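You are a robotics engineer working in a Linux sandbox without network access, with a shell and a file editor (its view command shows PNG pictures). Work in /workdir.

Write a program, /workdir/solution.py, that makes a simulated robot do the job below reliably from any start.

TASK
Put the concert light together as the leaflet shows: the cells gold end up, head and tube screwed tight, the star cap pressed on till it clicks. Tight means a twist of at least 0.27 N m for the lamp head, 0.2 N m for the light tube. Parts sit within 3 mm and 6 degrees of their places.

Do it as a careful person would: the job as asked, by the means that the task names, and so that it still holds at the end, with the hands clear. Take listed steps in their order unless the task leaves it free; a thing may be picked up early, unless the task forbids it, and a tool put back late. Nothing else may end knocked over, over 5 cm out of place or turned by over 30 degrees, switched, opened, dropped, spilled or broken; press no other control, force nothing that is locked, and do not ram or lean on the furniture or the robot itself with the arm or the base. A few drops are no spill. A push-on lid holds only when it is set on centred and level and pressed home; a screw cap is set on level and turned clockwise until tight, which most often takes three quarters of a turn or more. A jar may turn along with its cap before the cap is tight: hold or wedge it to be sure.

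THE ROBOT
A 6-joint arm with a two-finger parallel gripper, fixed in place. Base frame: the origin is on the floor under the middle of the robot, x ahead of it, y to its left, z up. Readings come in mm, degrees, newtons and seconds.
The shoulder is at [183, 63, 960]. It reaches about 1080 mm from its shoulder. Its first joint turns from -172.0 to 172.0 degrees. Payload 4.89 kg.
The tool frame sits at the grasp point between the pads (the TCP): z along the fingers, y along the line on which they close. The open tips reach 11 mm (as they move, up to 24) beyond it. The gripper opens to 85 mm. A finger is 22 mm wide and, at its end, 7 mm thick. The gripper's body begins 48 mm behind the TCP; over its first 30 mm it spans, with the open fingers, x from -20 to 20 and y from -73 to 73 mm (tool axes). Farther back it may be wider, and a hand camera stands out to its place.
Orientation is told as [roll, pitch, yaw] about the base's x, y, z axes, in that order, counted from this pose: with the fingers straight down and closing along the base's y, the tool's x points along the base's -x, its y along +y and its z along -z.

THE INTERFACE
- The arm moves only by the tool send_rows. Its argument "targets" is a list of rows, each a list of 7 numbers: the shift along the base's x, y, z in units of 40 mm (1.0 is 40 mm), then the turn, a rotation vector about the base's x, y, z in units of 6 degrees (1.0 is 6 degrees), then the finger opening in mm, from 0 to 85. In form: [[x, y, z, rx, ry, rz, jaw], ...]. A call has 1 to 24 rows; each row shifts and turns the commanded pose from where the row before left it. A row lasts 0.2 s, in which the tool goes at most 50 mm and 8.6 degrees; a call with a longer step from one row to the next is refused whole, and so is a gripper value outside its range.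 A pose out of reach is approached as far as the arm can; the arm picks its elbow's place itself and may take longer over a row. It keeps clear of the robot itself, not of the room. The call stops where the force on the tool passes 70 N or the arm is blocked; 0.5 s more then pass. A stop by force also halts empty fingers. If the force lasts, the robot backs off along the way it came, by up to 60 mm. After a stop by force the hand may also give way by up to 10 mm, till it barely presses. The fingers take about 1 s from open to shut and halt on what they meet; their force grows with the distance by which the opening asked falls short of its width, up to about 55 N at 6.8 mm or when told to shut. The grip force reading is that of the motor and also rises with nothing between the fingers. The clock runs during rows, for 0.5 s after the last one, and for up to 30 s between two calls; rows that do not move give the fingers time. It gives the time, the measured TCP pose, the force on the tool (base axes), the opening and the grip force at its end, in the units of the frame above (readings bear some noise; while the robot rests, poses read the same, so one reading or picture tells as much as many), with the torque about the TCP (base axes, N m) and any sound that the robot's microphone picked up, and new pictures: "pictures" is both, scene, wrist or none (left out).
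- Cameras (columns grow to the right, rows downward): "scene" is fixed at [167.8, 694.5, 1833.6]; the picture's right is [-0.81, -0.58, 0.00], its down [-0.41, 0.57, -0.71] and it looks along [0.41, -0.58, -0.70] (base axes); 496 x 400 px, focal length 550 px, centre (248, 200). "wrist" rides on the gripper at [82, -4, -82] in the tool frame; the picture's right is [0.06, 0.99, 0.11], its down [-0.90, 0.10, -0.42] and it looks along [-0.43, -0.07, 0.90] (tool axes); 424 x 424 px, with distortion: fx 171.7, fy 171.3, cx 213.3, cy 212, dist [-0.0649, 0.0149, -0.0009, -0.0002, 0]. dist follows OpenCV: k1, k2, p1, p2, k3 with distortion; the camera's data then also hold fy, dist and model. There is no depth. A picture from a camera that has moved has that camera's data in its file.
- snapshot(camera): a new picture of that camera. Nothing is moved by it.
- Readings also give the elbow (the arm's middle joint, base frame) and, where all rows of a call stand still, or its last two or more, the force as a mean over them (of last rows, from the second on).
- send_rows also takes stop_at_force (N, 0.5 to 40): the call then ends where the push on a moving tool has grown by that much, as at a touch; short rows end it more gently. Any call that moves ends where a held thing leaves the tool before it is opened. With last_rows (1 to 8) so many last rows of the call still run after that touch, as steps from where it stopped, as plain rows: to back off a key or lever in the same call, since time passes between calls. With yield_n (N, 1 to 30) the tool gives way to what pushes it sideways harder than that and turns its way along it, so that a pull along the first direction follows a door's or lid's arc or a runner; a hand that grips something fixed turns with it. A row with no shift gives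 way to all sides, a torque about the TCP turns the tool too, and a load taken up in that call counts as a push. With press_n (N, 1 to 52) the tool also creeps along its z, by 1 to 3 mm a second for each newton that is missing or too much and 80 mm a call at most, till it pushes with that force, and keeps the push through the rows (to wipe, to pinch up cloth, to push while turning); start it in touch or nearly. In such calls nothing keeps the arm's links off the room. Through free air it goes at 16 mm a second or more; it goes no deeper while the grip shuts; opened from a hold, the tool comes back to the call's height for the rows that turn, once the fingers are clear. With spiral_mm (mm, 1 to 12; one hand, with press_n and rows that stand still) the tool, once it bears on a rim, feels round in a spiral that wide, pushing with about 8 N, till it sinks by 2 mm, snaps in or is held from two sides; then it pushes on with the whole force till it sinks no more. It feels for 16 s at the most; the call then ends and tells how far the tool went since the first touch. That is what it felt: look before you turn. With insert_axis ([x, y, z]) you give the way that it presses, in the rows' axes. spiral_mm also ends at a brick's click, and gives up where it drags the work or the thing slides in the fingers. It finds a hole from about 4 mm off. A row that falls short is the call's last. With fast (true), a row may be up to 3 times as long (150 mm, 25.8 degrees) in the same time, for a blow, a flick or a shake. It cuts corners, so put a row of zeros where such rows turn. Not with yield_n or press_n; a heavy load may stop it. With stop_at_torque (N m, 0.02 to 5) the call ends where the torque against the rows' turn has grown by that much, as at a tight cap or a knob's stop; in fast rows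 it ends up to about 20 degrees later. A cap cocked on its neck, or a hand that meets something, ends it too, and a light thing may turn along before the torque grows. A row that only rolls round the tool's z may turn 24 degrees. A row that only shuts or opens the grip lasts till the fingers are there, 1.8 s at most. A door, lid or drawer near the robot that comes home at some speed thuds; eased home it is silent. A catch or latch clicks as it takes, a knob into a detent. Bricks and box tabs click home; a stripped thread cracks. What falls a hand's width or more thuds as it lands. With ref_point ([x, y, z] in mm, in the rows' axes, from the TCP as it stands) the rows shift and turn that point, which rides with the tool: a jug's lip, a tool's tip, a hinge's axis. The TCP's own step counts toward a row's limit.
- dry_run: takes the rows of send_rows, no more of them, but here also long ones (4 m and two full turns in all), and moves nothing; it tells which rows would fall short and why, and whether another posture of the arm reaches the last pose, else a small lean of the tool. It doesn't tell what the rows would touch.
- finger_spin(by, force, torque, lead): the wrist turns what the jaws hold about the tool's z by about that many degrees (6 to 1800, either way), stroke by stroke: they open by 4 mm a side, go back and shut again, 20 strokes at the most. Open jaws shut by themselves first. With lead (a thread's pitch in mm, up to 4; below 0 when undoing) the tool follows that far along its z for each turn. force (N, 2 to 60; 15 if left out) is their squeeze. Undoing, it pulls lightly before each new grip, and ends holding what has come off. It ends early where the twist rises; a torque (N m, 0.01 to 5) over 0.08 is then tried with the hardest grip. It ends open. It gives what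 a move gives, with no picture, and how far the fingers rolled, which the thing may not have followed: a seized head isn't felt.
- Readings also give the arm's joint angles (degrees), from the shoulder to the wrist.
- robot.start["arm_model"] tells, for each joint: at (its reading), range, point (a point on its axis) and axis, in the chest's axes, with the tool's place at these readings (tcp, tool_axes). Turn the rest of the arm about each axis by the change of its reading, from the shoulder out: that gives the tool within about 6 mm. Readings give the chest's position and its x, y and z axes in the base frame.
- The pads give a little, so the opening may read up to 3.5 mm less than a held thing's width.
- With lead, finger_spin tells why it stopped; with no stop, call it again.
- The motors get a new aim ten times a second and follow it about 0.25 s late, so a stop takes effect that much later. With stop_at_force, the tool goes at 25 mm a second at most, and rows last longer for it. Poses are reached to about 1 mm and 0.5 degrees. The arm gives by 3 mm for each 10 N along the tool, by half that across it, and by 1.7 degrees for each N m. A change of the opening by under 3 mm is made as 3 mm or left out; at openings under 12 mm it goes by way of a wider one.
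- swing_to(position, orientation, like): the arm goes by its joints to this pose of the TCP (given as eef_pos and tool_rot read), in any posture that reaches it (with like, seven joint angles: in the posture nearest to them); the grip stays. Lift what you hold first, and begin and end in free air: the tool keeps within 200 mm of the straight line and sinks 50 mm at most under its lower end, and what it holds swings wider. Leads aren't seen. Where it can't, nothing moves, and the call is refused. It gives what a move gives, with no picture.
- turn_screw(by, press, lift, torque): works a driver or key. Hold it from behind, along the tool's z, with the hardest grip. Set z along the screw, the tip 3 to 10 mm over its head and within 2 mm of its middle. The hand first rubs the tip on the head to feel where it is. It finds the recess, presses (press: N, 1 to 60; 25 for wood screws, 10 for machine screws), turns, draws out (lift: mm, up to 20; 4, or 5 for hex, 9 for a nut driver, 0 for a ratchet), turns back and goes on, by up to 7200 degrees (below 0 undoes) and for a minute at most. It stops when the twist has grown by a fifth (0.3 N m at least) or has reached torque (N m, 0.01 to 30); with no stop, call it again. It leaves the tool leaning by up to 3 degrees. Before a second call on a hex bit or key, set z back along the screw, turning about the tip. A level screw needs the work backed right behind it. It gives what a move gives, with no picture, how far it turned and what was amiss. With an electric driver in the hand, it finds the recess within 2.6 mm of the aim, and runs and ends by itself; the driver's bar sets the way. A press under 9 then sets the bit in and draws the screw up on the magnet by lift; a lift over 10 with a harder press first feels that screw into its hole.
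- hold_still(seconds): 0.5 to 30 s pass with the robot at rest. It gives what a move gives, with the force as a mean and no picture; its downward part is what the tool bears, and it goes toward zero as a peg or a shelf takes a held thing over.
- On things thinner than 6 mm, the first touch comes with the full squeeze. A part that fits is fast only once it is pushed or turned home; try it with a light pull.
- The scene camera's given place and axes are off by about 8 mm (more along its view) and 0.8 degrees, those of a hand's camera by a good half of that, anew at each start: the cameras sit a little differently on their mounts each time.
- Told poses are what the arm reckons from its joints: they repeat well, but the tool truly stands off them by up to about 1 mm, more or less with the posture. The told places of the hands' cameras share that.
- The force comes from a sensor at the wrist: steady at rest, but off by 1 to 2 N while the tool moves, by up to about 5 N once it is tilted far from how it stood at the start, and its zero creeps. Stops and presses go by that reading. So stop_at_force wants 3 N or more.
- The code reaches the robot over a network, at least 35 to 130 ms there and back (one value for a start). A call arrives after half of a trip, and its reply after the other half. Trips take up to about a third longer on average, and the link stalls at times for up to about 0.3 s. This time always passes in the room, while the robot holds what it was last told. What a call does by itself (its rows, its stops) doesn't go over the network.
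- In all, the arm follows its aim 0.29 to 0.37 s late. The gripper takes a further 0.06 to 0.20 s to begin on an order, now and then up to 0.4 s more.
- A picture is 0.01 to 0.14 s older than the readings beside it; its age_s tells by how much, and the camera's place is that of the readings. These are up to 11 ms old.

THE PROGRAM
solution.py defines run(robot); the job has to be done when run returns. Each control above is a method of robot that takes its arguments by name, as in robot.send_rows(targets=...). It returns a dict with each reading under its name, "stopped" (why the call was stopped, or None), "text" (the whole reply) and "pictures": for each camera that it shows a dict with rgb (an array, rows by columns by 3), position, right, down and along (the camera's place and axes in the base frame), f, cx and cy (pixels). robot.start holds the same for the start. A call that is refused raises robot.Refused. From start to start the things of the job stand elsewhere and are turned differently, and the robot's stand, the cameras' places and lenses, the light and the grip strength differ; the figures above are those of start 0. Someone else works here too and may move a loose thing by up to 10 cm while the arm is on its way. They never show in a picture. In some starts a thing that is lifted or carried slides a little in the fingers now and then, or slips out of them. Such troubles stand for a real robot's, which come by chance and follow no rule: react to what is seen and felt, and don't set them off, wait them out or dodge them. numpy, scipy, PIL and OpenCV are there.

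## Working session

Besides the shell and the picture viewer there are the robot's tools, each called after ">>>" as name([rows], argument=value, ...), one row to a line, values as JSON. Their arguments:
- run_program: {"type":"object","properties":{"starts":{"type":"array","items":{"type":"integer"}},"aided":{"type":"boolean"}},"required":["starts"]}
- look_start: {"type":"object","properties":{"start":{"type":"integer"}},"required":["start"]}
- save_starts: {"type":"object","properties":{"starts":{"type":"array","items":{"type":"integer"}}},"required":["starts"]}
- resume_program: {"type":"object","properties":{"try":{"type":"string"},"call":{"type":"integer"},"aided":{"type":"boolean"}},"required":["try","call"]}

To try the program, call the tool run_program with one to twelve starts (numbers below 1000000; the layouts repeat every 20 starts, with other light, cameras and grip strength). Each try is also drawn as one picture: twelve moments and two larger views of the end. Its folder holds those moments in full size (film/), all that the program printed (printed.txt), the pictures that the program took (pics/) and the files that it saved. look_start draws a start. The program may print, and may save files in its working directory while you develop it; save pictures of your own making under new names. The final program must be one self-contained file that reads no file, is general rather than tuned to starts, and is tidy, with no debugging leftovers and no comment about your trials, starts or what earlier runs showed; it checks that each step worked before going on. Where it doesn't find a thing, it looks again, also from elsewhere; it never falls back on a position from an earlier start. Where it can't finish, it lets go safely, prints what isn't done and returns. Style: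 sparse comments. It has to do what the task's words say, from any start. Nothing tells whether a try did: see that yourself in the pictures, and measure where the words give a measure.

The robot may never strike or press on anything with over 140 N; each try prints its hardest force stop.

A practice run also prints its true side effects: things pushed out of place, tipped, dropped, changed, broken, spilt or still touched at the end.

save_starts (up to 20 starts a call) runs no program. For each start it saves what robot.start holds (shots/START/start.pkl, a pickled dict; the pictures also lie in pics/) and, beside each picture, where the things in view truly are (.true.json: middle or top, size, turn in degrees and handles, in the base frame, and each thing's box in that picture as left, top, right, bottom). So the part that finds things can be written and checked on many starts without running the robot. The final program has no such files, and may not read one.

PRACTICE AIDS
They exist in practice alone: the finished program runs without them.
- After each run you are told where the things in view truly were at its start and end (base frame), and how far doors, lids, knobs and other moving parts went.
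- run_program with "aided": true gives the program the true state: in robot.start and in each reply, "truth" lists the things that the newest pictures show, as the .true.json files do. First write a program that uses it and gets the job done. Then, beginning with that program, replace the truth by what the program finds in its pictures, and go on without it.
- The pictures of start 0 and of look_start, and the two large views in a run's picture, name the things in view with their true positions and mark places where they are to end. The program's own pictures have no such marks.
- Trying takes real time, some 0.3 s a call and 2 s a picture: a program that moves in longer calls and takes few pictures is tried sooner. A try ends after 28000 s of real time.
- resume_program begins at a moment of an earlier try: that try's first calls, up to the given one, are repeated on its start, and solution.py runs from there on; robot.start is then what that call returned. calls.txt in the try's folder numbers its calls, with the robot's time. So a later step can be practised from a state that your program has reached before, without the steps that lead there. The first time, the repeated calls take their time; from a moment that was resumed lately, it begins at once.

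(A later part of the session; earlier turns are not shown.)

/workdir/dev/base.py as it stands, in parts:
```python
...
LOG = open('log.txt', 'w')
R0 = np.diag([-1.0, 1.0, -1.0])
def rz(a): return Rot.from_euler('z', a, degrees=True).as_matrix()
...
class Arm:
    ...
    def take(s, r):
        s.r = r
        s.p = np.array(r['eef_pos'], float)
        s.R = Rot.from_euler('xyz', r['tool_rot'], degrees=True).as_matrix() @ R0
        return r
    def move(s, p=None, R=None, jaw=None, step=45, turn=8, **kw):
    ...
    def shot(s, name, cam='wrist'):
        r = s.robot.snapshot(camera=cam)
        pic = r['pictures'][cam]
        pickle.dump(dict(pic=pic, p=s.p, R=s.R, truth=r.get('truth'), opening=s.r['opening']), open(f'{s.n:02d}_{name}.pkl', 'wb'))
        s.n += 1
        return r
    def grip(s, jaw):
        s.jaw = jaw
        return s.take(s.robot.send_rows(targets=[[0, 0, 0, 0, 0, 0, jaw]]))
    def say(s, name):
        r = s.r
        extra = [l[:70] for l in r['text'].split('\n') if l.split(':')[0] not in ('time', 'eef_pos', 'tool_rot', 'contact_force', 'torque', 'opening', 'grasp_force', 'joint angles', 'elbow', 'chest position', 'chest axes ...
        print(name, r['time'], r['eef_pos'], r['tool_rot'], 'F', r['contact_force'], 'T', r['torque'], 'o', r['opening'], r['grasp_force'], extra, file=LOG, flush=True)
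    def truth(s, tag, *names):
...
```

```bash
cd /workdir && cat $(ls -dt runs/*/ | head -1)log.txt
```

```text
start 74.8 [590.7, -208.8, 860.6] [-0.3, -0.2, 90.0] F [-0.5, 0.5, -0.3] T [-0.05, -0.06, 0.0] o 37.4 25.4 []
grip 76.2 [590.7, -208.8, 860.7] [-0.3, -0.2, 90.0] F [-0.3, 0.4, 0.1] T [-0.05, -0.03, 0.0] o 37.4 83.0 []
press 77.8 [591.3, -209.4, 860.5] [-0.1, -0.3, 90.1] F [-4.5, 3.6, 29.7] T [0.18, 0.31, 0.0] o 37.4 82.2 []
turn 79.8 [591.7, -209.9, 860.3] [-0.3, -0.2, 45.2] F [-2.4, 2.5, 29.0] T [0.21, 0.3, 0.04] o 37.4 82.9 []
  truth turn [('lamp head', [592.0, -210.0, 855.0], 174.0, 0, [833.0, 877.0]), ('light grip', [592.0, -210.0, 795.0], -90.0, 0, [750.0, 841.0])]
turn 81.9 [592.3, -210.0, 860.0] [-0.6, -0.1, 0.2] F [-1.1, 0.7, 30.7] T [0.12, 0.15, 0.03] o 37.4 83.2 []
  truth turn [('lamp head', [592.0, -210.0, 855.0], 129.0, 0, [832.0, 877.0]), ('light grip', [592.0, -210.0, 795.0], -91.0, 0, [750.0, 840.0])]
turn 84.0 [591.9, -210.7, 859.7] [-0.2, -0.3, -45.0] F [-2.7, 0.3, 31.3] T [0.03, 0.3, 0.05] o 37.4 82.4 []
  truth turn [('lamp head', [592.0, -210.0, 854.0], 84.0, 0, [832.0, 876.0]), ('light grip', [592.0, -210.0, 795.0], -92.0, 0, [750.0, 841.0])]
turn 86.1 [591.7, -210.7, 859.5] [-0.3, -0.3, -89.8] F [-3.6, 0.6, 31.2] T [0.1, 0.45, 0.05] o 37.4 82.6 []
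  truth turn [('lamp head', [592.0, -210.0, 854.0], 39.0, 0, [832.0, 876.0]), ('light grip', [592.0, -210.0, 795.0], -93.0, 0, [750.0, 840.0])]
turn 88.2 [591.5, -210.3, 859.3] [-0.2, -0.4, -135.0] F [-5.1, 0.4, 31.9] T [0.09, 0.28, 0.03] o 37.4 82.2 []
  truth turn [('lamp head', [592.0, -209.0, 854.0], -6.0, 0, [832.0, 876.0]), ('light grip', [592.0, -209.0, 795.0], -93.0, 0, [750.0, 841.0])]
turn 90.3 [591.2, -210.0, 859.1] [-0.1, -0.2, 180.0] F [-3.3, 0.6, 29.0] T [0.28, 0.35, 0.03] o 37.4 83.1 []
  truth turn [('lamp head', [592.0, -209.0, 854.0], -51.0, 0, [832.0, 876.0]), ('light grip', [592.0, -210.0, 795.0], -94.0, 0, [750.0, 841.0])]
grip 102.8 [590.5, -209.0, 861.5] [0.3, -0.1, 90.2] F [0.0, 0.4, -0.2] T [-0.04, 0.0, -0.01] o 37.4 81.2 []
press 104.4 [591.3, -209.1, 861.1] [0.3, -0.1, 90.2] F [-2.7, 3.5, 29.6] T [0.16, 0.29, -0.03] o 37.4 81.9 []
turn 106.4 [592.3, -209.4, 860.9] [0.3, -0.1, 45.3] F [-2.1, 2.6, 31.7] T [0.19, 0.35, 0.03] o 37.4 81.5 []
  truth turn [('lamp head', [592.0, -210.0, 854.0], -96.0, 0, [832.0, 876.0]), ('light grip', [592.0, -210.0, 795.0], -95.0, 0, [750.0, 840.0])]
turn 108.5 [592.1, -210.1, 860.6] [0.2, -0.4, 0.2] F [-0.7, 1.3, 28.7] T [0.23, 0.28, 0.03] o 37.4 80.7 []
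  truth turn [('lamp head', [591.0, -210.0, 853.0], -141.0, 1, [831.0, 876.0]), ('light grip', [592.0, -210.0, 795.0], -96.0, 0, [750.0, 841.0])]
turn 110.6 [592.6, -210.5, 860.4] [0.1, -0.3, -44.7] F [-2.1, -1.0, 30.9] T [0.22, 0.16, 0.03] o 37.4 81.5 []
  truth turn [('lamp head', [592.0, -209.0, 853.0], 174.0, 0, [831.0, 875.0]), ('light grip', [592.0, -210.0, 795.0], -97.0, 0, [750.0, 841.0])]
turn 112.7 [591.9, -211.1, 860.5] [0.3, -0.3, -89.8] F [-2.0, 0.2, 31.3] T [0.09, 0.17, 0.04] o 37.4 81.2 []
  truth turn [('lamp head', [592.0, -209.0, 853.0], 129.0, 0, [831.0, 875.0]), ('light grip', [592.0, -209.0, 795.0], -98.0, 0, [750.0, 841.0])]
turn 114.9 [591.3, -210.7, 860.2] [0.4, -0.3, -134.8] F [-4.4, -0.6, 30.0] T [0.09, 0.35, 0.02] o 37.4 81.1 []
  truth turn [('lamp head', [593.0, -209.0, 853.0], 84.0, 0, [831.0, 875.0]), ('light grip', [592.0, -209.0, 795.0], -98.0, 0, [750.0, 841.0])]
turn 117.0 [590.9, -210.3, 860.0] [0.2, -0.2, -179.7] F [-6.4, 2.2, 30.4] T [-0.01, 0.41, 0.03] o 37.4 80.7 []
  truth turn [('lamp head', [592.0, -210.0, 853.0], 39.0, 0, [831.0, 875.0]), ('light grip', [592.0, -210.0, 795.0], -99.0, 0, [750.0, 841.0])]
grip 129.5 [590.7, -208.4, 860.9] [0.1, 0.3, 90.2] F [0.5, 0.9, 2.1] T [-0.11, 0.11, -0.01] o 37.4 81.4 []
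press 131.1 [591.5, -209.2, 860.6] [0.2, 0.2, 90.2] F [-2.1, 3.8, 29.2] T [0.07, 0.46, -0.01] o 37.4 81.6 []
turn 133.3 [591.9, -209.3, 860.4] [0.0, 0.1, 45.2] F [-0.8, 1.8, 31.7] T [0.21, 0.26, 0.03] o 37.4 81.0 []
  truth turn [('lamp head', [591.0, -210.0, 853.0], -6.0, 0, [830.0, 875.0]), ('light grip', [592.0, -210.0, 795.0], -99.0, 0, [750.0, 841.0])]
turn 135.4 [592.6, -210.1, 860.1] [0.1, -0.1, 0.4] F [-0.7, 0.8, 28.6] T [0.23, 0.18, 0.03] o 37.4 82.1 []
  truth turn [('lamp head', [591.0, -210.0, 853.0], -50.0, 0, [830.0, 875.0]), ('light grip', [592.0, -210.0, 796.0], -100.0, 0, [750.0, 841.0])]
turn 137.7 [592.6, -210.6, 860.0] [0.1, 0.0, -44.8] F [-0.9, -2.0, 28.6] T [0.25, 0.15, 0.03] o 37.4 80.7 []
  truth turn [('lamp head', [592.0, -209.0, 852.0], -95.0, 0, [830.0, 874.0]), ('light grip', [592.0, -210.0, 796.0], -100.0, 0, [750.0, 841.0])]
turn 139.8 [591.9, -211.2, 859.9] [0.2, 0.0, -89.8] F [-1.9, -1.5, 28.1] T [-0.13, 0.27, 0.04] o 37.4 81.3 []
  truth turn [('lamp head', [592.0, -209.0, 852.0], -140.0, 0, [830.0, 874.0]), ('light grip', [592.0, -209.0, 795.0], -101.0, 0, [750.0, 841.0])]
turn 141.9 [590.7, -210.7, 859.5] [0.3, 0.0, -134.9] F [-5.4, -2.5, 29.8] T [0.05, 0.41, 0.04] o 37.4 81.0 []
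  truth turn [('lamp head', [592.0, -209.0, 852.0], 175.0, 0, [830.0, 874.0]), ('light grip', [592.0, -209.0, 796.0], -102.0, 0, [750.0, 841.0])]
turn 144.0 [590.8, -209.9, 859.5] [0.3, 0.0, -179.9] F [-6.6, 2.0, 30.5] T [0.18, 0.27, 0.05] o 37.4 80.6 []
  truth turn [('lamp head', [593.0, -210.0, 852.0], 130.0, 0, [830.0, 874.0]), ('light grip', [592.0, -209.0, 796.0], -102.0, 0, [750.0, 841.0])]
```

```bash
cd /workdir && tail -1 runs/008_start12/calls.txt
cat dev/base.py > solution.py; cat >> solution.py <<'EOF'

def run(robot):
    a = Arm(robot)
    N = ('lamp head', 'light grip')
    p0 = a.p.copy()
    done = False
    for k in range(4):
        a.grip(0)
        a.take(robot.send_rows(targets=[[0, 0, 0, 0, 0, 0, a.jaw]] * 4, press_n=30)); a.say('press')
        for i in range(2):
            a.take(robot.send_rows(targets=[[0, 0, 0, 0, 0, -1.25, a.jaw]] * 16, press_n=30, stop_at_torque=0.15)); a.say('turn')
            a.truth('turn', *N)
            if a.r['stopped']:
                done = True
                break
        if done: break
        a.grip(52)
        a.move(p0, rz(-45) @ R0)
        a.move(p0, rz(90) @ R0)
    for f in (30, 30, 30, 40, 40, 50, 50):
        a.take(robot.send_rows(targets=[[0, 0, 0, 0, 0, 0, a.jaw]] * 4 + [[0, 0, 0, 0, 0, -.3, a.jaw]] * 5, press_n=f, stop_at_torque=1)); a.say('turn')
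        a.truth('turn', *N)
EOF
```

```text
115 154.7 s send_rows
```

>>> resume_program(try="008_start12", call=115, aided=true)

```text
start 12: the program ran to its end; ended at 201 s after 27 calls; force stops 0; side effects: wr head is still touched; picture: runs/009_start12/film.png
truly, at the start (base frame, mm): slim cell middle [456.0, -14.0, 773.0], turned 72.0 degrees; slim cell middle [460.0, -54.0, 773.0], turned 126.0 degrees; slim cell middle [464.0, -94.0, 773.0], turned 56.0 degrees; glitter rod middle [469.0, -135.0, 798.0], turned -21.0 degrees; lamp head middle [561.0, -347.0, 769.0], turned -147.0 degrees; light tube middle [604.0, -430.0, 763.0], turned -157.0 degrees; star cap middle [488.0, -517.0, 756.0], turned 3.0 degrees; cell holder middle [462.0, -74.0, 758.0], turned -84.0 degrees; leaflet middle [757.0, -179.0, 871.0], turned -89.0 degrees
truly, at the end (base frame, mm): glitter rod middle [469.0, -135.0, 798.0], turned -21.0 degrees; lamp head middle [593.0, -210.0, 851.0], turned 143.0 degrees; light tube middle [604.0, -430.0, 763.0], turned -157.0 degrees; star cap middle [488.0, -517.0, 756.0], turned 3.0 degrees; light grip middle [592.0, -209.0, 796.0], turned -144.0 degrees; leaflet middle [757.0, -179.0, 871.0], turned -89.0 degrees; cell holder middle [462.0, -74.0, 758.0], turned -84.0 degrees
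```

```bash
cd /workdir && cat $(ls -dt runs/*/ | head -1)log.txt
```

```text
press 158.1 [591.4, -209.0, 861.8] [0.3, 0.2, 89.9] F [-3.7, 2.8, 29.4] T [0.3, 0.4, -0.04] o 37.4 87.6 []
turn 162.1 [592.1, -210.3, 860.9] [0.2, -0.1, -29.7] F [-1.6, 1.8, 31.2] T [0.13, 0.23, 0.04] o 37.4 87.7 []
  truth turn [('lamp head', [592.0, -209.0, 851.0], 10.0, 0, [829.0, 873.0]), ('light grip', [592.0, -210.0, 795.0], -103.0, 0, [750.0, 841.0])]
turn 166.2 [591.3, -210.3, 860.7] [0.3, -0.1, -149.7] F [-5.2, 1.2, 30.2] T [0.16, 0.19, 0.04] o 37.4 88.0 []
  truth turn [('lamp head', [592.0, -209.0, 851.0], -110.0, 0, [828.0, 873.0]), ('light grip', [592.0, -210.0, 795.0], -104.0, 0, [750.0, 841.0])]
press 179.6 [591.4, -209.8, 860.8] [0.1, 0.0, 90.0] F [-2.9, 2.4, 29.6] T [0.29, 0.28, -0.02] o 37.4 82.1 []
turn 182.2 [592.5, -209.9, 860.9] [0.3, 0.3, 43.3] F [-1.6, 1.1, 1.7] T [0.04, 0.08, -0.04] o 37.4 81.9 ['stopped in row 8: the torque grew by the amount asked; the commanded p']
  truth turn [('lamp head', [592.0, -210.0, 851.0], -156.0, 0, [829.0, 873.0]), ('light grip', [592.0, -210.0, 796.0], -101.0, 0, [751.0, 841.0])]
turn 184.9 [592.4, -209.9, 860.5] [0.4, 0.1, 35.3] F [-6.1, 3.6, 30.5] T [0.29, 0.39, 0.13] o 37.4 82.0 []
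  truth turn [('lamp head', [592.0, -210.0, 850.0], -165.0, 0, [828.0, 872.0]), ('light grip', [592.0, -210.0, 795.0], -106.0, 0, [750.0, 841.0])]
turn 187.6 [592.8, -210.0, 860.5] [0.5, 0.2, 26.4] F [-5.0, 2.6, 30.1] T [0.34, 0.33, 0.1] o 37.4 82.1 []
  truth turn [('lamp head', [592.0, -210.0, 850.0], -174.0, 0, [828.0, 873.0]), ('light grip', [592.0, -210.0, 795.0], -115.0, 0, [750.0, 841.0])]
turn 190.3 [592.6, -209.5, 860.5] [0.4, 0.1, 17.3] F [-6.3, 4.0, 30.5] T [0.24, 0.37, 0.12] o 37.4 82.3 []
  truth turn [('lamp head', [592.0, -209.0, 850.0], 177.0, 0, [828.0, 873.0]), ('light grip', [592.0, -209.0, 795.0], -124.0, 0, [750.0, 841.0])]
turn 193.1 [593.1, -210.3, 860.1] [0.6, 0.2, 8.3] F [-6.0, 5.7, 40.2] T [0.35, 0.37, 0.12] o 37.4 82.1 []
  truth turn [('lamp head', [593.0, -210.0, 850.0], 169.0, 1, [828.0, 873.0]), ('light grip', [592.0, -209.0, 795.0], -130.0, 1, [750.0, 841.0])]
turn 195.8 [592.8, -209.9, 860.1] [0.3, 0.0, -0.6] F [-5.4, 4.5, 39.0] T [0.18, 0.33, 0.19] o 37.4 81.5 []
  truth turn [('lamp head', [593.0, -209.0, 850.0], 160.0, 1, [828.0, 873.0]), ('light grip', [592.0, -209.0, 795.0], -137.0, 1, [750.0, 841.0])]
turn 198.5 [593.3, -210.3, 859.9] [0.2, -0.2, -9.4] F [-8.5, 5.2, 50.7] T [0.24, 0.13, 0.19] o 37.4 81.3 []
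  truth turn [('lamp head', [593.0, -210.0, 850.0], 152.0, 1, [828.0, 873.0]), ('light grip', [592.0, -209.0, 795.0], -141.0, 1, [750.0, 841.0])]
turn 201.2 [593.5, -210.6, 860.1] [0.1, -0.3, -18.7] F [-9.2, 5.8, 51.3] T [0.2, 0.12, 0.2] o 37.4 80.8 []
  truth turn [('lamp head', [593.0, -210.0, 851.0], 143.0, 1, [828.0, 873.0]), ('light grip', [592.0, -209.0, 796.0], -144.0, 1, [750.0, 841.0])]
```

```bash
cd /workdir && sed -n 124,130p runs/009_start12/calls.txt
cat dev/base.py > solution.py; cat >> solution.py <<'EOF'

def run(robot):
    a = Arm(robot)
    a.jaw = 0
    N = ('lamp head', 'light grip')
    a.say('start')
    foot = np.array([591, -209, 751.])
    u = np.array([-1, 0, 0.]); ax = np.cross([0, 0, 1], u)
    tot = 0
    for k in range(14):
        a.take(robot.send_rows(targets=[[0, 0, 0, *(ax * 0.5 / 6), 0]], ref_point=list(foot - a.p))); a.say('lean')
        tot += .5
        if abs(a.r['contact_force'][0]) > 15: break
    a.truth('lean', *N)
    for k in range(12):
        z = a.R[:, 2]
        a.take(robot.send_rows(targets=[[0, 0, 0, *(z * 0.5), 0]] * 2 + [[0] * 7] * 2)); a.say('turn')
        tq = -np.dot(a.r['torque'], a.R[:, 2])
        print('   twist', tq, file=LOG)
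        a.truth('turn', *N)
EOF
```

```text
124 176.3 s send_rows
125 178.1 s send_rows
126 179.6 s send_rows
127 182.2 s send_rows
128 182.3 s snapshot
129 184.9 s send_rows
130 185.0 s snapshot
```

>>> resume_program(try="009_start12", call=127, aided=true)

```text
start 12: the program ran to its end; ended at 217 s after 39 calls; force stops 0; side effects: wr head is still touched; picture: runs/010_start12/film.png
truly, at the start (base frame, mm): slim cell middle [456.0, -14.0, 773.0], turned 72.0 degrees; slim cell middle [460.0, -54.0, 773.0], turned 126.0 degrees; slim cell middle [464.0, -94.0, 773.0], turned 56.0 degrees; glitter rod middle [469.0, -135.0, 798.0], turned -21.0 degrees; lamp head middle [561.0, -347.0, 769.0], turned -147.0 degrees; light tube middle [604.0, -430.0, 763.0], turned -157.0 degrees; star cap middle [488.0, -517.0, 756.0], turned 3.0 degrees; cell holder middle [462.0, -74.0, 758.0], turned -84.0 degrees; leaflet middle [757.0, -179.0, 871.0], turned -89.0 degrees
truly, at the end (base frame, mm): glitter rod middle [469.0, -135.0, 798.0], turned -21.0 degrees; lamp head middle [584.0, -211.0, 852.0], turned 134.0 degrees; light tube middle [604.0, -430.0, 763.0], turned -157.0 degrees; star cap middle [488.0, -517.0, 756.0], turned 3.0 degrees; light grip middle [589.0, -210.0, 797.0], turned -139.0 degrees; leaflet middle [757.0, -179.0, 871.0], turned -89.0 degrees; cell holder middle [462.0, -74.0, 758.0], turned -84.0 degrees
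```

```bash
cd /workdir && cat $(ls -dt runs/*/ | head -1)log.txt
```

```text
start 182.2 [592.4, -210.0, 861.0] [0.3, 0.3, 43.3] F [-1.6, 1.1, 1.7] T [0.04, 0.08, -0.04] o 37.4 82.1 ['stopped in row 8: the torque grew by the amount asked; the commanded p']
lean 183.2 [591.9, -209.8, 860.9] [0.0, 0.1, 43.7] F [-0.9, 0.6, 2.8] T [0.06, 0.19, 0.0] o 37.4 82.2 []
lean 184.2 [590.2, -209.7, 861.3] [-0.6, -0.5, 43.7] F [-0.1, -0.2, 2.4] T [0.03, 0.05, -0.01] o 37.4 81.8 []
lean 185.2 [589.7, -209.5, 861.3] [-0.8, -0.6, 43.7] F [0.4, -0.5, 1.6] T [0.07, 0.18, -0.01] o 37.4 82.0 []
lean 186.2 [588.7, -210.1, 861.3] [-1.0, -1.2, 43.8] F [-0.3, 0.6, 2.4] T [0.0, 0.0, -0.02] o 37.4 82.0 []
lean 187.2 [587.9, -209.7, 861.3] [-1.4, -1.4, 43.8] F [-0.3, 0.5, 1.6] T [-0.01, 0.08, -0.02] o 37.4 81.8 []
lean 188.2 [586.9, -210.1, 861.6] [-1.7, -2.0, 43.9] F [-0.1, 0.5, 3.6] T [-0.03, 0.05, -0.02] o 37.4 82.0 []
lean 189.1 [585.7, -209.8, 861.6] [-2.1, -2.2, 43.9] F [1.0, -0.3, 2.7] T [0.09, 0.2, -0.01] o 37.4 82.0 []
lean 190.1 [585.3, -209.5, 861.6] [-2.5, -2.3, 44.0] F [2.2, -0.1, 2.3] T [0.0, 0.18, 0.02] o 37.4 82.6 []
lean 191.1 [585.2, -209.7, 861.6] [-2.4, -2.5, 44.0] F [4.8, 1.6, 4.4] T [-0.05, 0.46, -0.06] o 37.4 81.6 []
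lean 192.1 [585.2, -209.4, 861.4] [-2.6, -3.0, 44.0] F [8.6, 1.3, 4.3] T [0.09, 0.49, 0.01] o 37.4 82.0 []
lean 193.1 [585.0, -209.1, 861.4] [-2.8, -3.1, 44.2] F [9.2, 1.5, 4.6] T [0.18, 0.58, 0.08] o 37.4 82.4 []
lean 194.1 [584.7, -208.9, 861.3] [-3.1, -4.0, 44.1] F [12.6, 2.2, 4.5] T [0.31, 0.58, 0.16] o 37.4 81.5 []
lean 195.0 [584.8, -208.9, 861.4] [-3.3, -4.3, 44.3] F [13.9, 4.4, 4.2] T [0.26, 0.58, -0.03] o 37.4 81.5 []
lean 196.0 [584.4, -208.7, 861.4] [-3.6, -4.8, 44.3] F [17.7, 3.4, 2.9] T [0.39, 0.76, 0.2] o 37.4 81.3 []
  truth lean [('lamp head', [586.0, -208.0, 851.0], -155.0, 4, [827.0, 875.0]), ('light grip', [589.0, -209.0, 796.0], -99.0, 4, [750.0, 843.0])]
turn 197.7 [584.4, -208.6, 861.4] [-3.5, -5.4, 38.8] F [17.0, 2.3, 2.7] T [0.51, 0.43, 0.36] o 37.4 81.1 []
   twist 0.29603899911438303
  truth turn [('lamp head', [586.0, -208.0, 851.0], -160.0, 4, [827.0, 875.0]), ('light grip', [589.0, -209.0, 797.0], -99.0, 4, [750.0, 843.0])]
turn 199.4 [582.4, -209.2, 861.6] [-3.4, -6.7, 32.1] F [11.4, 2.3, 2.8] T [0.5, -0.19, 0.08] o 37.4 81.3 []
   twist 0.016439414995558625
  truth turn [('lamp head', [584.0, -209.0, 851.0], -167.0, 5, [827.0, 876.0]), ('light grip', [589.0, -209.0, 797.0], -99.0, 5, [750.0, 843.0])]
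turn 201.1 [582.6, -208.9, 861.6] [-3.1, -6.7, 26.4] F [10.4, 1.9, 3.1] T [0.25, -0.37, 0.08] o 37.4 80.9 []
   twist 0.048482002582499927
  truth turn [('lamp head', [584.0, -209.0, 851.0], -173.0, 5, [828.0, 875.0]), ('light grip', [589.0, -209.0, 797.0], -100.0, 5, [750.0, 843.0])]
turn 202.8 [582.5, -209.7, 861.7] [-2.3, -7.1, 20.6] F [10.6, 1.0, 2.3] T [0.14, -0.28, 0.09] o 37.4 81.1 []
   twist 0.07272486463517698
  truth turn [('lamp head', [584.0, -209.0, 852.0], -178.0, 5, [828.0, 875.0]), ('light grip', [589.0, -210.0, 797.0], -102.0, 5, [750.0, 843.0])]
turn 204.5 [582.8, -209.7, 861.7] [-1.7, -7.3, 14.3] F [11.9, 0.1, 2.0] T [0.04, -0.37, 0.09] o 37.4 81.0 []
   twist 0.08498603647652596
  truth turn [('lamp head', [584.0, -209.0, 852.0], 176.0, 5, [828.0, 875.0]), ('light grip', [589.0, -210.0, 797.0], -106.0, 5, [750.0, 843.0])]
turn 206.3 [582.7, -210.1, 861.7] [-1.0, -7.5, 8.4] F [11.4, -1.0, 2.0] T [0.0, -0.44, 0.06] o 37.4 80.7 []
   twist 0.06026944436743393
  truth turn [('lamp head', [584.0, -210.0, 852.0], 170.0, 5, [828.0, 875.0]), ('light grip', [589.0, -210.0, 797.0], -111.0, 5, [750.0, 844.0])]
turn 208.0 [582.5, -211.1, 861.4] [0.1, -7.5, 2.0] F [11.7, -0.7, 1.4] T [-0.05, -0.32, 0.06] o 37.4 80.3 []
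   twist 0.06802173767388354
  truth turn [('lamp head', [584.0, -211.0, 852.0], 163.0, 5, [827.0, 876.0]), ('light grip', [589.0, -210.0, 797.0], -117.0, 5, [750.0, 844.0])]
turn 209.7 [582.3, -211.4, 861.5] [0.7, -7.7, -3.9] F [11.9, -1.6, 2.2] T [-0.14, -0.21, 0.11] o 37.4 80.9 []
   twist 0.1284755983747978
  truth turn [('lamp head', [584.0, -211.0, 852.0], 157.0, 5, [827.0, 876.0]), ('light grip', [589.0, -210.0, 797.0], -120.0, 5, [750.0, 844.0])]
turn 211.4 [582.6, -211.1, 861.5] [1.3, -7.3, -9.7] F [10.7, -2.6, 2.0] T [-0.21, -0.19, 0.07] o 37.4 81.0 []
   twist 0.09669509261328568
  truth turn [('lamp head', [584.0, -211.0, 852.0], 152.0, 5, [827.0, 876.0]), ('light grip', [589.0, -210.0, 797.0], -124.0, 5, [750.0, 844.0])]
turn 213.1 [582.4, -211.4, 861.5] [2.2, -7.1, -15.8] F [10.4, -2.7, 1.8] T [-0.2, -0.24, 0.05] o 37.4 80.7 []
   twist 0.076233175672386
  truth turn [('lamp head', [584.0, -211.0, 852.0], 146.0, 5, [827.0, 876.0]), ('light grip', [589.0, -210.0, 797.0], -131.0, 5, [750.0, 844.0])]
turn 214.8 [582.2, -211.5, 861.5] [2.9, -6.9, -22.0] F [11.1, -2.9, 1.8] T [-0.22, -0.17, 0.06] o 37.4 80.4 []
   twist 0.08846651225058086
  truth turn [('lamp head', [584.0, -211.0, 852.0], 140.0, 5, [827.0, 876.0]), ('light grip', [589.0, -210.0, 797.0], -135.0, 5, [750.0, 844.0])]
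turn 216.5 [582.0, -211.8, 861.6] [3.6, -6.5, -27.7] F [12.1, -3.6, 1.7] T [-0.34, 0.03, 0.13] o 37.4 80.7 []
   twist 0.172751729629547
  truth turn [('lamp head', [584.0, -211.0, 852.0], 134.0, 5, [827.0, 876.0]), ('light grip', [589.0, -210.0, 797.0], -139.0, 5, [750.0, 844.0])]
```

```bash
cd /workdir && cat >> dev/base.py <<'EOF'
    def rel(s, top, low):
        r = s.shot('rel')
        T = {t['name']: t for t in r['truth']}
        if top not in T or low not in T:
            T.update({t['name']: t for t in s.shot('rel', 'scene')['truth']})
        if top in T and low in T:
            print('   rel', (T[top]['yaw'] - T[low]['yaw'] + 180) % 360 - 180, 'low yaw', T[low]['yaw'], 'tilt', T[low]['tilt'], T[top]['tilt'], 'z', T[top]['centre'], file=LOG, flush=True)
EOF
cat dev/base.py > solution.py; cat >> solution.py <<'EOF'

def run(robot):
    a = Arm(robot)
    a.jaw = 0
    N = ('lamp head', 'light grip')
    for tq in (.2, .25, .3, .35, .4, .45, .5):
        a.take(robot.send_rows(targets=[[0] * 7] * 8, press_n=50)); a.say('press')
        a.take(robot.send_rows(targets=[[0, 0, 0, 0, 0, -.5, 0]] * 12, press_n=50, stop_at_torque=tq)); a.say(f'turn {tq}')
        a.rel(*N)
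EOF
```

```text
(no output)
```

>>> resume_program(try="009_start12", call=127, aided=true)

```text
start 12: the program ran to its end; ended at 212 s after 21 calls; force stops 0; side effects: wr head is still touched; picture: runs/011_start12/film.png
truly, at the start (base frame, mm): slim cell middle [456.0, -14.0, 773.0], turned 72.0 degrees; slim cell middle [460.0, -54.0, 773.0], turned 126.0 degrees; slim cell middle [464.0, -94.0, 773.0], turned 56.0 degrees; glitter rod middle [469.0, -135.0, 798.0], turned -21.0 degrees; lamp head middle [561.0, -347.0, 769.0], turned -147.0 degrees; light tube middle [604.0, -430.0, 763.0], turned -157.0 degrees; star cap middle [488.0, -517.0, 756.0], turned 3.0 degrees; cell holder middle [462.0, -74.0, 758.0], turned -84.0 degrees; leaflet middle [757.0, -179.0, 871.0], turned -89.0 degrees
truly, at the end (base frame, mm): glitter rod middle [469.0, -135.0, 798.0], turned -21.0 degrees; lamp head middle [593.0, -210.0, 851.0], turned 159.0 degrees; light tube middle [604.0, -430.0, 763.0], turned -157.0 degrees; star cap middle [488.0, -517.0, 756.0], turned 3.0 degrees; light grip middle [592.0, -209.0, 796.0], turned -122.0 degrees; leaflet middle [757.0, -179.0, 871.0], turned -89.0 degrees; cell holder middle [462.0, -74.0, 758.0], turned -84.0 degrees
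```

```bash
cd /workdir && cat $(ls -dt runs/*/ | head -1)log.txt
```

```text
press 184.6 [592.9, -210.3, 860.3] [0.3, 0.3, 43.8] F [-8.8, 6.0, 50.6] T [0.36, 0.48, -0.01] o 37.4 82.5 []
turn 0.2 185.7 [593.3, -210.5, 860.8] [0.5, 0.4, 42.7] F [-2.9, 0.9, 4.6] T [0.16, 0.12, -0.07] o 37.4 82.0 ['stopped in row 3: the torque grew by the amount asked; the commanded p']
   rel -58.0 low yaw -99.0 tilt 1 1 z [593.0, -210.0, 851.0]
press 188.2 [593.3, -210.6, 860.3] [0.4, 0.4, 43.0] F [-9.2, 6.2, 48.7] T [0.39, 0.43, -0.04] o 37.4 82.0 []
turn 0.25 189.3 [593.8, -210.6, 860.9] [0.8, 0.6, 42.0] F [-2.8, 1.6, 4.2] T [0.04, 0.1, -0.09] o 37.4 81.6 ['stopped in row 3: the torque grew by the amount asked; the commanded p']
   rel -60.0 low yaw -97.0 tilt 1 1 z [593.0, -211.0, 851.0]
press 191.8 [594.0, -210.7, 860.4] [0.8, 0.6, 42.2] F [-11.3, 7.8, 49.3] T [0.29, 0.49, -0.09] o 37.4 81.6 []
turn 0.3 192.9 [594.1, -210.9, 860.9] [1.0, 0.7, 39.9] F [-2.2, 1.2, 4.6] T [0.05, 0.17, -0.09] o 37.4 81.5 ['stopped in row 3: the torque grew by the amount asked; the commanded p']
   rel -63.0 low yaw -97.0 tilt 2 1 z [594.0, -211.0, 851.0]
press 195.4 [594.3, -210.8, 860.4] [1.0, 0.7, 40.1] F [-11.5, 7.7, 51.5] T [0.31, 0.52, -0.1] o 37.4 82.4 []
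turn 0.35 196.6 [594.3, -211.1, 860.9] [1.1, 0.8, 37.1] F [-3.1, 1.5, 4.8] T [0.03, 0.13, -0.1] o 37.4 81.4 ['stopped in row 3: the torque grew by the amount asked; the commanded p']
   rel -64.0 low yaw -98.0 tilt 2 2 z [594.0, -211.0, 851.0]
press 199.1 [594.3, -211.0, 860.4] [1.0, 0.7, 37.4] F [-11.5, 7.3, 49.0] T [0.32, 0.46, -0.1] o 37.4 82.1 []
turn 0.4 200.6 [594.2, -211.5, 860.7] [1.2, 0.9, 31.3] F [-3.4, 0.9, 4.9] T [0.03, 0.07, 0.0] o 37.4 81.3 ['stopped in row 4: the torque grew by the amount asked; the commanded p']
   rel -68.0 low yaw -100.0 tilt 2 2 z [594.0, -211.0, 851.0]
press 203.1 [594.0, -211.3, 860.2] [1.0, 0.8, 31.5] F [-10.3, 7.5, 49.5] T [0.2, 0.35, -0.02] o 37.4 81.2 []
turn 0.45 207.7 [593.8, -210.4, 860.3] [0.9, 0.9, 8.5] F [-3.6, 1.0, 2.8] T [0.12, 0.03, 0.02] o 37.4 80.3 ['stopped in row 10: the torque grew by the amount asked; the commanded ']
   rel -75.0 low yaw -115.0 tilt 1 1 z [593.0, -210.0, 851.0]
press 210.2 [593.9, -210.7, 860.2] [0.9, 0.9, 8.5] F [-10.3, 6.1, 50.8] T [0.32, 0.43, 0.04] o 37.4 80.5 []
turn 0.5 212.1 [593.7, -210.2, 860.3] [0.5, 1.0, -3.2] F [-3.3, 1.7, 4.5] T [-0.07, 0.21, 0.1] o 37.4 80.4 ['stopped in row 5: the torque grew by the amount asked; the commanded p']
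   rel -79.0 low yaw -122.0 tilt 1 1 z [593.0, -210.0, 851.0]
```

```bash
cd /workdir && cat dev/base.py > solution.py; cat >> solution.py <<'EOF'

def run(robot):
    a = Arm(robot)
    a.jaw = 0
    N = ('lamp head', 'light grip')
    foot = np.array([591, -209, 765.])
    u = -a.R[:, 1]; u[2] = 0; ax = np.cross([0, 0, 1], u)
    a.take(robot.send_rows(targets=[[0, 0, 0, *(ax * 1 / 6), 0]] * 4, ref_point=list(foot - a.p))); a.say('lean')
    for tq in (.25, .3, .35, .4, .45, .5, .6, .7, .8, .9, 1, 1.2, 1.4):
        for k in range(5):
            f = -np.dot(a.r['contact_force'], u)
            if f > 20 * tq - 2: break
            a.take(robot.send_rows(targets=[[*(u * min(1.5, .2 * (20 * tq - f)) / 40), 0, 0, 0, 0]]))
        a.take(robot.send_rows(targets=[[0] * 7] * 6, press_n=40)); a.say('press')
        a.take(robot.send_rows(targets=[[0, 0, 0, *(a.R[:, 2] * .4), 0]] * 16, press_n=40, stop_at_torque=tq)); a.say(f'turn {tq}')
        a.rel(*N)
EOF
sed -i 's/l\[:70\]/l[:30] if l.startswith("stopped in") else l/' dev/base.py solution.py
```

```text
(no output)
```

>>> resume_program(try="009_start12", call=127, aided=true)

```text
start 12: the program ran to its end; ended at 299 s after 85 calls; force stops 0; side effects: wr head is still touched; picture: runs/012_start12/film.png
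truly, at the start (base frame, mm): slim cell middle [456.0, -14.0, 773.0], turned 72.0 degrees; slim cell middle [460.0, -54.0, 773.0], turned 126.0 degrees; slim cell middle [464.0, -94.0, 773.0], turned 56.0 degrees; glitter rod middle [469.0, -135.0, 798.0], turned -21.0 degrees; lamp head middle [561.0, -347.0, 769.0], turned -147.0 degrees; light tube middle [604.0, -430.0, 763.0], turned -157.0 degrees; star cap middle [488.0, -517.0, 756.0], turned 3.0 degrees; cell holder middle [462.0, -74.0, 758.0], turned -84.0 degrees; leaflet middle [757.0, -179.0, 871.0], turned -89.0 degrees
truly, at the end (base frame, mm): glitter rod middle [469.0, -135.0, 798.0], turned -21.0 degrees; lamp head middle [601.0, -218.0, 852.0], turned 15.0 degrees; light tube middle [604.0, -430.0, 763.0], turned -157.0 degrees; star cap middle [488.0, -517.0, 756.0], turned 3.0 degrees; light grip middle [595.0, -212.0, 797.0], turned 143.0 degrees; leaflet middle [757.0, -179.0, 871.0], turned -89.0 degrees; cell holder middle [462.0, -74.0, 758.0], turned -84.0 degrees
```

```bash
cd /workdir && cat $(ls -dt runs/*/ | head -1)log.txt
```

```text
lean 183.8 [596.6, -214.1, 861.6] [4.4, 0.4, 43.8] F [-2.7, 1.9, 3.9] T [0.05, 0.11, 0.03] o 37.4 82.2 []
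press 185.8 [596.7, -213.9, 861.1] [4.3, 0.5, 43.8] F [-7.9, 5.5, 40.3] T [0.19, 0.37, -0.01] o 37.4 81.4 []
turn 0.25 187.1 [596.9, -213.9, 861.5] [4.5, 0.8, 41.4] F [-2.0, 0.9, 4.2] T [-0.01, 0.18, -0.04] o 37.4 81.9 ['stopped in row 3: the torque g']
   rel -58.0 low yaw -100.0 tilt 4 4 z [596.0, -213.0, 851.0]
press 191.2 [596.8, -214.1, 861.0] [4.5, 0.7, 41.7] F [-8.0, 5.2, 39.5] T [0.24, 0.45, 0.07] o 37.4 81.9 []
turn 0.3 194.0 [597.2, -214.1, 861.3] [4.4, 1.5, 31.6] F [-4.2, 1.6, 6.3] T [-0.02, 0.02, -0.11] o 37.4 81.8 ['stopped in row 6: the torque g']
   rel -63.0 low yaw -105.0 tilt 5 5 z [597.0, -213.0, 851.0]
press 199.1 [597.7, -214.1, 861.3] [4.6, 1.9, 31.7] F [-9.9, 6.8, 40.6] T [0.16, 0.5, -0.04] o 37.4 81.7 []
turn 0.35 200.2 [597.0, -214.3, 861.5] [4.3, 1.5, 29.8] F [-6.7, 0.8, 4.7] T [0.17, -0.27, -0.38] o 37.4 81.3 ['stopped in row 3: the torque g']
   rel -64.0 low yaw -105.0 tilt 5 5 z [596.0, -214.0, 851.0]
press 205.4 [596.9, -214.8, 861.4] [4.5, 1.4, 30.6] F [-13.4, 3.0, 40.6] T [0.39, 0.06, -0.01] o 37.4 81.8 []
turn 0.4 208.6 [598.1, -215.0, 861.3] [4.1, 3.3, 14.8] F [-5.0, 1.9, 4.1] T [0.02, 0.01, 0.13] o 37.4 81.1 ['stopped in row 8: the torque g']
   rel -77.0 low yaw -107.0 tilt 5 5 z [597.0, -214.0, 852.0]
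press 213.6 [598.4, -215.3, 861.2] [4.4, 3.5, 14.7] F [-11.1, 6.1, 40.8] T [0.36, 0.44, -0.01] o 37.4 81.1 []
turn 0.45 216.4 [598.7, -215.4, 861.5] [3.3, 4.4, 2.3] F [-5.0, 0.9, 4.0] T [0.13, 0.0, 0.1] o 37.4 80.8 ['stopped in row 7: the torque g']
   rel -81.0 low yaw -115.0 tilt 6 5 z [597.0, -214.0, 852.0]
press 222.5 [599.5, -216.1, 861.4] [3.8, 4.8, 2.3] F [-12.9, 6.6, 41.8] T [0.51, 0.5, -0.02] o 37.4 81.0 []
turn 0.5 224.1 [599.5, -216.1, 861.5] [3.2, 5.2, -4.3] F [-4.8, 1.1, 4.3] T [0.04, -0.08, 0.13] o 37.4 80.0 ['stopped in row 4: the torque g']
   rel -85.0 low yaw -118.0 tilt 6 6 z [598.0, -215.0, 852.0]
press 230.2 [600.2, -217.1, 861.5] [3.7, 5.8, -4.3] F [-13.0, 9.4, 42.4] T [0.47, 0.47, 0.06] o 37.4 81.0 []
turn 0.6 232.2 [600.1, -216.5, 861.6] [2.5, 5.9, -12.9] F [-5.6, 1.6, 3.4] T [0.04, -0.15, 0.23] o 37.4 80.2 ['stopped in row 5: the torque g']
   rel -90.0 low yaw -121.0 tilt 6 7 z [599.0, -215.0, 852.0]
press 238.2 [600.7, -217.2, 861.2] [2.8, 6.3, -12.8] F [-14.2, 9.2, 42.1] T [0.42, 0.26, 0.19] o 37.4 80.2 []
turn 0.7 241.5 [600.4, -217.1, 861.0] [0.7, 6.8, -28.8] F [-5.7, 2.9, 4.7] T [-0.09, -0.17, 0.13] o 37.4 79.5 ['stopped in row 9: the torque g']
   rel -96.0 low yaw -129.0 tilt 6 7 z [599.0, -215.0, 852.0]
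press 247.6 [601.0, -218.2, 860.9] [1.0, 7.5, -29.1] F [-16.0, 10.5, 43.5] T [0.42, 0.34, -0.11] o 37.4 79.3 []
turn 0.8 251.4 [600.6, -217.9, 860.8] [-0.9, 7.2, -43.7] F [-5.8, 2.8, 2.3] T [-0.18, -0.46, 0.18] o 37.4 79.8 ['stopped in row 9: the torque g']
   rel -100.0 low yaw -140.0 tilt 7 7 z [599.0, -216.0, 852.0]
press 257.4 [601.2, -218.8, 860.9] [-0.8, 7.8, -43.8] F [-16.8, 11.4, 43.5] T [0.25, 0.26, 0.15] o 37.4 79.3 []
turn 0.9 263.2 [600.4, -218.9, 860.2] [-4.9, 6.4, -75.4] F [-8.5, 2.2, 6.4] T [0.08, -0.32, 0.23] o 37.4 80.4 ['stopped in row 16: the torque ']
   rel -106.0 low yaw -161.0 tilt 7 7 z [599.0, -215.0, 852.0]
press 269.3 [601.0, -219.9, 859.9] [-5.1, 7.1, -75.6] F [-19.0, 10.2, 42.6] T [0.51, -0.02, -0.05] o 37.4 80.3 []
turn 1 272.4 [600.2, -219.6, 860.2] [-6.3, 5.5, -88.6] F [-7.5, 2.2, 4.5] T [-0.15, -0.36, 0.21] o 37.4 81.1 ['stopped in row 8: the torque g']
   rel -109.0 low yaw -171.0 tilt 7 7 z [599.0, -216.0, 852.0]
press 279.4 [600.9, -220.9, 860.0] [-6.8, 6.3, -88.6] F [-21.0, 12.2, 44.2] T [0.43, 0.08, 0.15] o 37.4 81.3 []
turn 1.2 285.7 [598.8, -220.0, 859.8] [-8.5, 2.1, -120.3] F [-7.6, 2.3, 4.8] T [-0.05, -0.44, 0.37] o 37.4 83.1 ['stopped in row 16: the torque ']
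   rel -117.0 low yaw 168.0 tilt 7 7 z [600.0, -216.0, 852.0]
press 292.8 [599.7, -221.4, 859.4] [-9.3, 2.5, -120.4] F [-22.3, 15.7, 44.4] T [0.4, 0.02, 0.45] o 37.4 82.9 []
turn 1.4 299.2 [598.7, -220.2, 859.2] [-8.8, -3.6, -157.5] F [-26.3, 19.3, 46.0] T [0.25, -0.28, 0.82] o 37.4 83.8 []
   rel -128.0 low yaw 143.0 tilt 9 9 z [601.0, -218.0, 852.0]
```

```bash
cd /workdir && tail -1 runs/011_start12/calls.txt; cat dev/base.py > solution.py; cat >> solution.py <<'EOF'

def tilt(az, deg):
    return Rot.from_rotvec(np.radians(deg) * (rz(az) @ [0, 1, 0])).as_matrix()

def run(robot):
    a = Arm(robot)
    a.grip(52)
    a.move([591, -209, 930], rz(0) @ R0)
    h = a.truth('head', 'lamp head', 'light grip')
    R = rz(-60) @ R0
    tgt = np.array([469, -135, 900.])
    for k in range(5):
        a.move(tgt, R, 34); a.say('settle')
    for k in range(4):
        a.take(robot.send_rows(targets=[[.3 / 40, 0, 0, 0, 0, 0, 34]])); a.say('nudge')
    t = a.truth('rod', 'glitter rod')
    c = np.array(t['centre']); c[2] = t['foot_top_z'][1]
    a.move(c + [0, 0, 0], R); a.grip(12); a.say('grip')
    a.move(c + [0, 0, 30], R, step=10)
    a.move([c[0], c[1], 1000], R)
    g = np.array(h['centre']); g[2] = h['foot_top_z'][1]
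    a.move([g[0], g[1], 1000], R)
    a.move(g + [0, 0, 95 + 5], R); a.say('over')
    a.truth('over', 'glitter rod', 'lamp head')
    a.move(g + [0, 0, 95 - 30], R, step=3, stop_at_force=5); a.say('down')
    a.truth('down', 'glitter rod', 'lamp head')
    a.take(robot.send_rows(targets=[[0] * 6 + [a.jaw]] * 6, press_n=15)); a.say('press')
    a.truth('down', 'glitter rod', 'lamp head')
    a.move(a.p + [0, 0, 4.5]); a.say('relax')
    a.grip(40)
    a.move(a.p + [0, 0, 50])
    a.truth('rodin', 'glitter rod', 'lamp head')
    a.move([604, -430, 1000], R0, 50)
    t = a.truth('tube', 'light tube')
    az = 113
    u = rz(az) @ [1, 0, 0]
    R = tilt(az, 35) @ rz(az) @ R0
    c = np.array(t['centre']) + u * 5
    a.move(c + [0, 0, 200], R); a.say('high')
    p = c + [0, 0, 0] - R[:, 2] * 13
    a.move(p + [0, 0, 50], R); a.say('pre')
    a.truth('pre', 'light tube')
    a.move(p, R, step=5, stop_at_force=6); a.say('at')
    a.grip(26); a.say('grip')
    a.truth('grip', 'light tube')
    a.move(p + [0, 0, 30], R, step=10)
    a.move([p[0], p[1], 1050], R)
    a.truth('lift', 'light tube')
    az2 = 20
    R2 = tilt(az2, 35 - 90) @ rz(az2) @ R0
    a.move(a.p, R2); a.say('erect'); print(a.r['joint angles'], file=LOG)
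    t = a.truth('erect', 'light tube')
    off = a.p - t['centre']
    a.move([g[0] + off[0], g[1] + off[1], 1050], R2); a.say('over')
    t = a.truth('over', 'light tube', 'glitter rod')
    a.move(a.p + [0, 0, -100], R2, step=5, stop_at_force=6); a.say('mid')
    t = a.truth('mid', 'light tube', 'lamp head')
    a.move(a.p + [0, 0, -40], R2, step=3, stop_at_force=5); a.say('down')
    t = a.truth('down', 'light tube', 'lamp head')
    a.grip(50)
    a.move(a.p - R2[:, 2] * 60, R2)
    t = a.truth('back', 'light tube', 'lamp head')
    a.move([a.p[0], a.p[1], 1040], R2)
    a.move([g[0], g[1], 1010], rz(90) @ R0)
    t = a.truth('top', 'light tube', 'lamp head')
EOF
```

```text
148 212.2 s snapshot
```

>>> resume_program(try="011_start12", call=148, aided=true)

```text
start 12: the program ran to its end; ended at 281 s after 53 calls; force stops 0; side effects: the hand isn't clear of wr tube; picture: runs/013_start12/film.png
truly, at the start (base frame, mm): slim cell middle [456.0, -14.0, 773.0], turned 72.0 degrees; slim cell middle [460.0, -54.0, 773.0], turned 126.0 degrees; slim cell middle [464.0, -94.0, 773.0], turned 56.0 degrees; glitter rod middle [469.0, -135.0, 798.0], turned -21.0 degrees; lamp head middle [561.0, -347.0, 769.0], turned -147.0 degrees; light tube middle [604.0, -430.0, 763.0], turned -157.0 degrees; star cap middle [488.0, -517.0, 756.0], turned 3.0 degrees; cell holder middle [462.0, -74.0, 758.0], turned -84.0 degrees; leaflet middle [757.0, -179.0, 871.0], turned -89.0 degrees
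truly, at the end (base frame, mm): glitter rod middle [591.0, -210.0, 910.0], turned -21.0 degrees; lamp head middle [591.0, -210.0, 851.0], turned 158.0 degrees; light tube middle [591.0, -210.0, 921.0], turned 109.0 degrees; star cap middle [488.0, -517.0, 756.0], turned 3.0 degrees; light grip middle [591.0, -210.0, 796.0], turned -123.0 degrees; leaflet middle [757.0, -179.0, 871.0], turned -89.0 degrees; cell holder middle [462.0, -74.0, 758.0], turned -84.0 degrees
```

```bash
cd /workdir && d=$(ls -dt runs/*/ | head -1); cat ${d}log.txt; ls $d
```

```text
  truth head [('lamp head', [591.0, -209.0, 851.0], 158.0, 0, [829.0, 873.0]), ('light grip', [591.0, -209.0, 796.0], -123.0, 0, [751.0, 841.0])]
settle 217.8 [470.0, -135.2, 899.9] [0.1, -0.1, -60.0] F [0.3, -0.6, -0.2] T [0.09, 0.03, 0.0] o 33.8 0.0 []
settle 218.8 [469.1, -135.0, 900.0] [0.1, 0.0, -59.9] F [0.5, -1.2, 0.1] T [0.18, 0.07, 0.0] o 33.8 0.4 []
settle 219.7 [469.1, -134.9, 900.0] [0.1, 0.0, -59.9] F [0.6, -1.1, 0.0] T [0.17, 0.09, 0.0] o 33.5 0.0 []
settle 220.7 [469.2, -134.9, 900.0] [-0.3, 0.4, -59.9] F [0.8, -0.3, -0.6] T [0.06, 0.11, 0.0] o 33.8 0.0 []
settle 221.7 [469.2, -135.0, 900.0] [0.1, -0.1, -59.9] F [0.3, -0.4, -0.9] T [0.07, 0.04, 0.0] o 33.8 0.2 []
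nudge 222.7 [469.1, -134.9, 900.0] [0.1, 0.0, -59.9] F [0.3, -0.2, -0.8] T [0.05, 0.03, 0.0] o 33.5 0.0 []
nudge 223.7 [469.1, -134.9, 900.0] [0.1, 0.0, -59.9] F [0.4, -0.3, -0.9] T [0.06, 0.04, 0.0] o 33.8 0.1 []
nudge 224.7 [469.1, -134.9, 900.0] [0.1, 0.0, -59.9] F [0.5, -0.3, -0.8] T [0.04, 0.06, 0.01] o 33.8 0.2 []
nudge 225.7 [470.0, -135.3, 899.9] [0.1, 0.0, -59.9] F [0.4, 0.2, -0.1] T [-0.02, 0.06, 0.01] o 33.5 0.1 []
  truth rod [('glitter rod', [469.0, -135.0, 798.0], -21.0, 0, [751.0, 846.0])]
grip 229.0 [468.3, -134.7, 846.5] [0.1, 0.0, -60.4] F [0.1, 0.8, 0.1] T [-0.11, 0.02, 0.02] o 15.5 25.2 []
over 234.7 [591.1, -208.3, 973.4] [-0.1, 0.1, -59.9] F [0.3, -0.2, 0.1] T [0.04, 0.03, 0.02] o 15.5 25.3 []
  truth over [('glitter rod', [592.0, -209.0, 925.0], -20.0, 1, [878.0, 973.0]), ('lamp head', [591.0, -209.0, 851.0], 158.0, 0, [829.0, 873.0])]
down 236.9 [590.9, -209.4, 958.5] [0.0, 0.1, -60.4] F [0.3, 0.4, 1.3] T [0.02, 0.02, 0.01] o 15.5 25.0 ['stopped in row 8: the force on']
  truth down [('glitter rod', [591.0, -210.0, 910.0], -21.0, 0, [863.0, 958.0]), ('lamp head', [591.0, -209.0, 851.0], 158.0, 0, [829.0, 873.0])]
press 239.0 [591.4, -209.6, 958.3] [0.1, -0.1, -60.4] F [-0.4, 1.3, 15.7] T [0.04, 0.05, 0.0] o 15.5 24.8 []
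  truth down [('glitter rod', [592.0, -210.0, 910.0], -21.0, 0, [862.0, 958.0]), ('lamp head', [592.0, -209.0, 851.0], 159.0, 0, [828.0, 873.0])]
relax 240.1 [591.4, -209.7, 958.4] [0.1, -0.1, -60.4] F [-0.2, 0.6, 5.4] T [0.01, 0.06, 0.0] o 15.5 25.1 []
  truth rodin [('glitter rod', [592.0, -209.0, 910.0], -21.0, 0, [863.0, 957.0]), ('lamp head', [591.0, -209.0, 851.0], 159.0, 0, [829.0, 873.0])]
  truth tube [('light tube', [604.0, -430.0, 763.0], -157.0, 90, [746.0, 780.0])]
high 249.8 [602.7, -425.2, 963.5] [0.2, 34.9, 113.3] F [0.7, -0.1, -1.6] T [-0.14, 0.01, -0.07] o 50.4 0.1 []
pre 251.4 [598.4, -418.7, 823.5] [-0.2, 35.1, 112.5] F [0.6, 0.7, -1.4] T [-0.2, 0.02, -0.1] o 50.4 0.0 []
  truth pre [('light tube', [604.0, -430.0, 763.0], -157.0, 90, [746.0, 780.0])]
at 254.3 [599.6, -418.8, 773.6] [-0.2, 35.0, 113.0] F [1.0, -0.2, -1.7] T [-0.14, 0.06, -0.09] o 50.4 0.1 []
grip 256.6 [599.6, -418.7, 773.8] [-0.2, 35.0, 113.0] F [1.1, 0.0, -1.9] T [-0.18, 0.08, -0.13] o 33.5 65.1 []
  truth grip [('light tube', [605.0, -430.0, 763.0], -157.0, 90, [746.0, 780.0])]
  truth lift [('light tube', [605.0, -430.0, 1040.0], -157.0, 91, [1023.0, 1058.0])]
erect 264.4 [598.9, -418.7, 1050.9] [0.7, -55.1, 19.3] F [2.9, -3.0, -4.8] T [0.41, -0.25, 0.33] o 33.5 65.2 []
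[-67.0, 18.9, 0.0, 98.3, 121.4, 35.0, -84.5]
  truth erect [('light tube', [609.0, -415.0, 1039.0], 109.0, 0, [985.0, 1093.0])]
over 266.3 [581.2, -212.2, 1049.0] [0.3, -55.1, 19.9] F [2.3, -3.3, -4.9] T [0.43, -0.3, 0.35] o 33.5 64.8 []
  truth over [('glitter rod', [592.0, -209.0, 910.0], -21.0, 0, [863.0, 957.0]), ('light tube', [591.0, -208.0, 1037.0], 109.0, 0, [983.0, 1091.0])]
mid 271.2 [581.5, -212.4, 949.5] [-1.0, -55.1, 20.9] F [2.1, -3.3, -3.9] T [0.37, -0.22, 0.33] o 33.5 64.9 []
  truth mid [('lamp head', [591.0, -209.0, 851.0], 159.0, 0, [829.0, 873.0]), ('light tube', [592.0, -209.0, 937.0], 109.0, 1, [883.0, 991.0])]
down 273.5 [581.3, -211.9, 933.7] [-0.5, -55.0, 20.1] F [2.3, -3.0, -3.1] T [0.41, -0.23, 0.31] o 33.5 65.3 ['stopped in row 8: the force on']
  truth down [('lamp head', [591.0, -209.0, 851.0], 158.0, 1, [829.0, 873.0]), ('light tube', [592.0, -208.0, 921.0], 109.0, 1, [867.0, 976.0])]
  truth back [('lamp head', [591.0, -210.0, 851.0], 158.0, 0, [829.0, 873.0]), ('light tube', [591.0, -210.0, 921.0], 109.0, 0, [867.0, 975.0])]
  truth top [('lamp head', [591.0, -210.0, 851.0], 158.0, 0, [829.0, 873.0]), ('light tube', [591.0, -210.0, 921.0], 109.0, 0, [867.0, 975.0])]
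00_head.pkl
01_rod.pkl
02_over.pkl
03_down.pkl
04_down.pkl
05_rodin.pkl
06_tube.pkl
07_pre.pkl
08_grip.pkl
09_lift.pkl
10_erect.pkl
11_over.pkl
12_mid.pkl
13_down.pkl
14_back.pkl
15_top.pkl
calls.txt
film
film.png
log.txt
pics
printed.txt
solution.py
```

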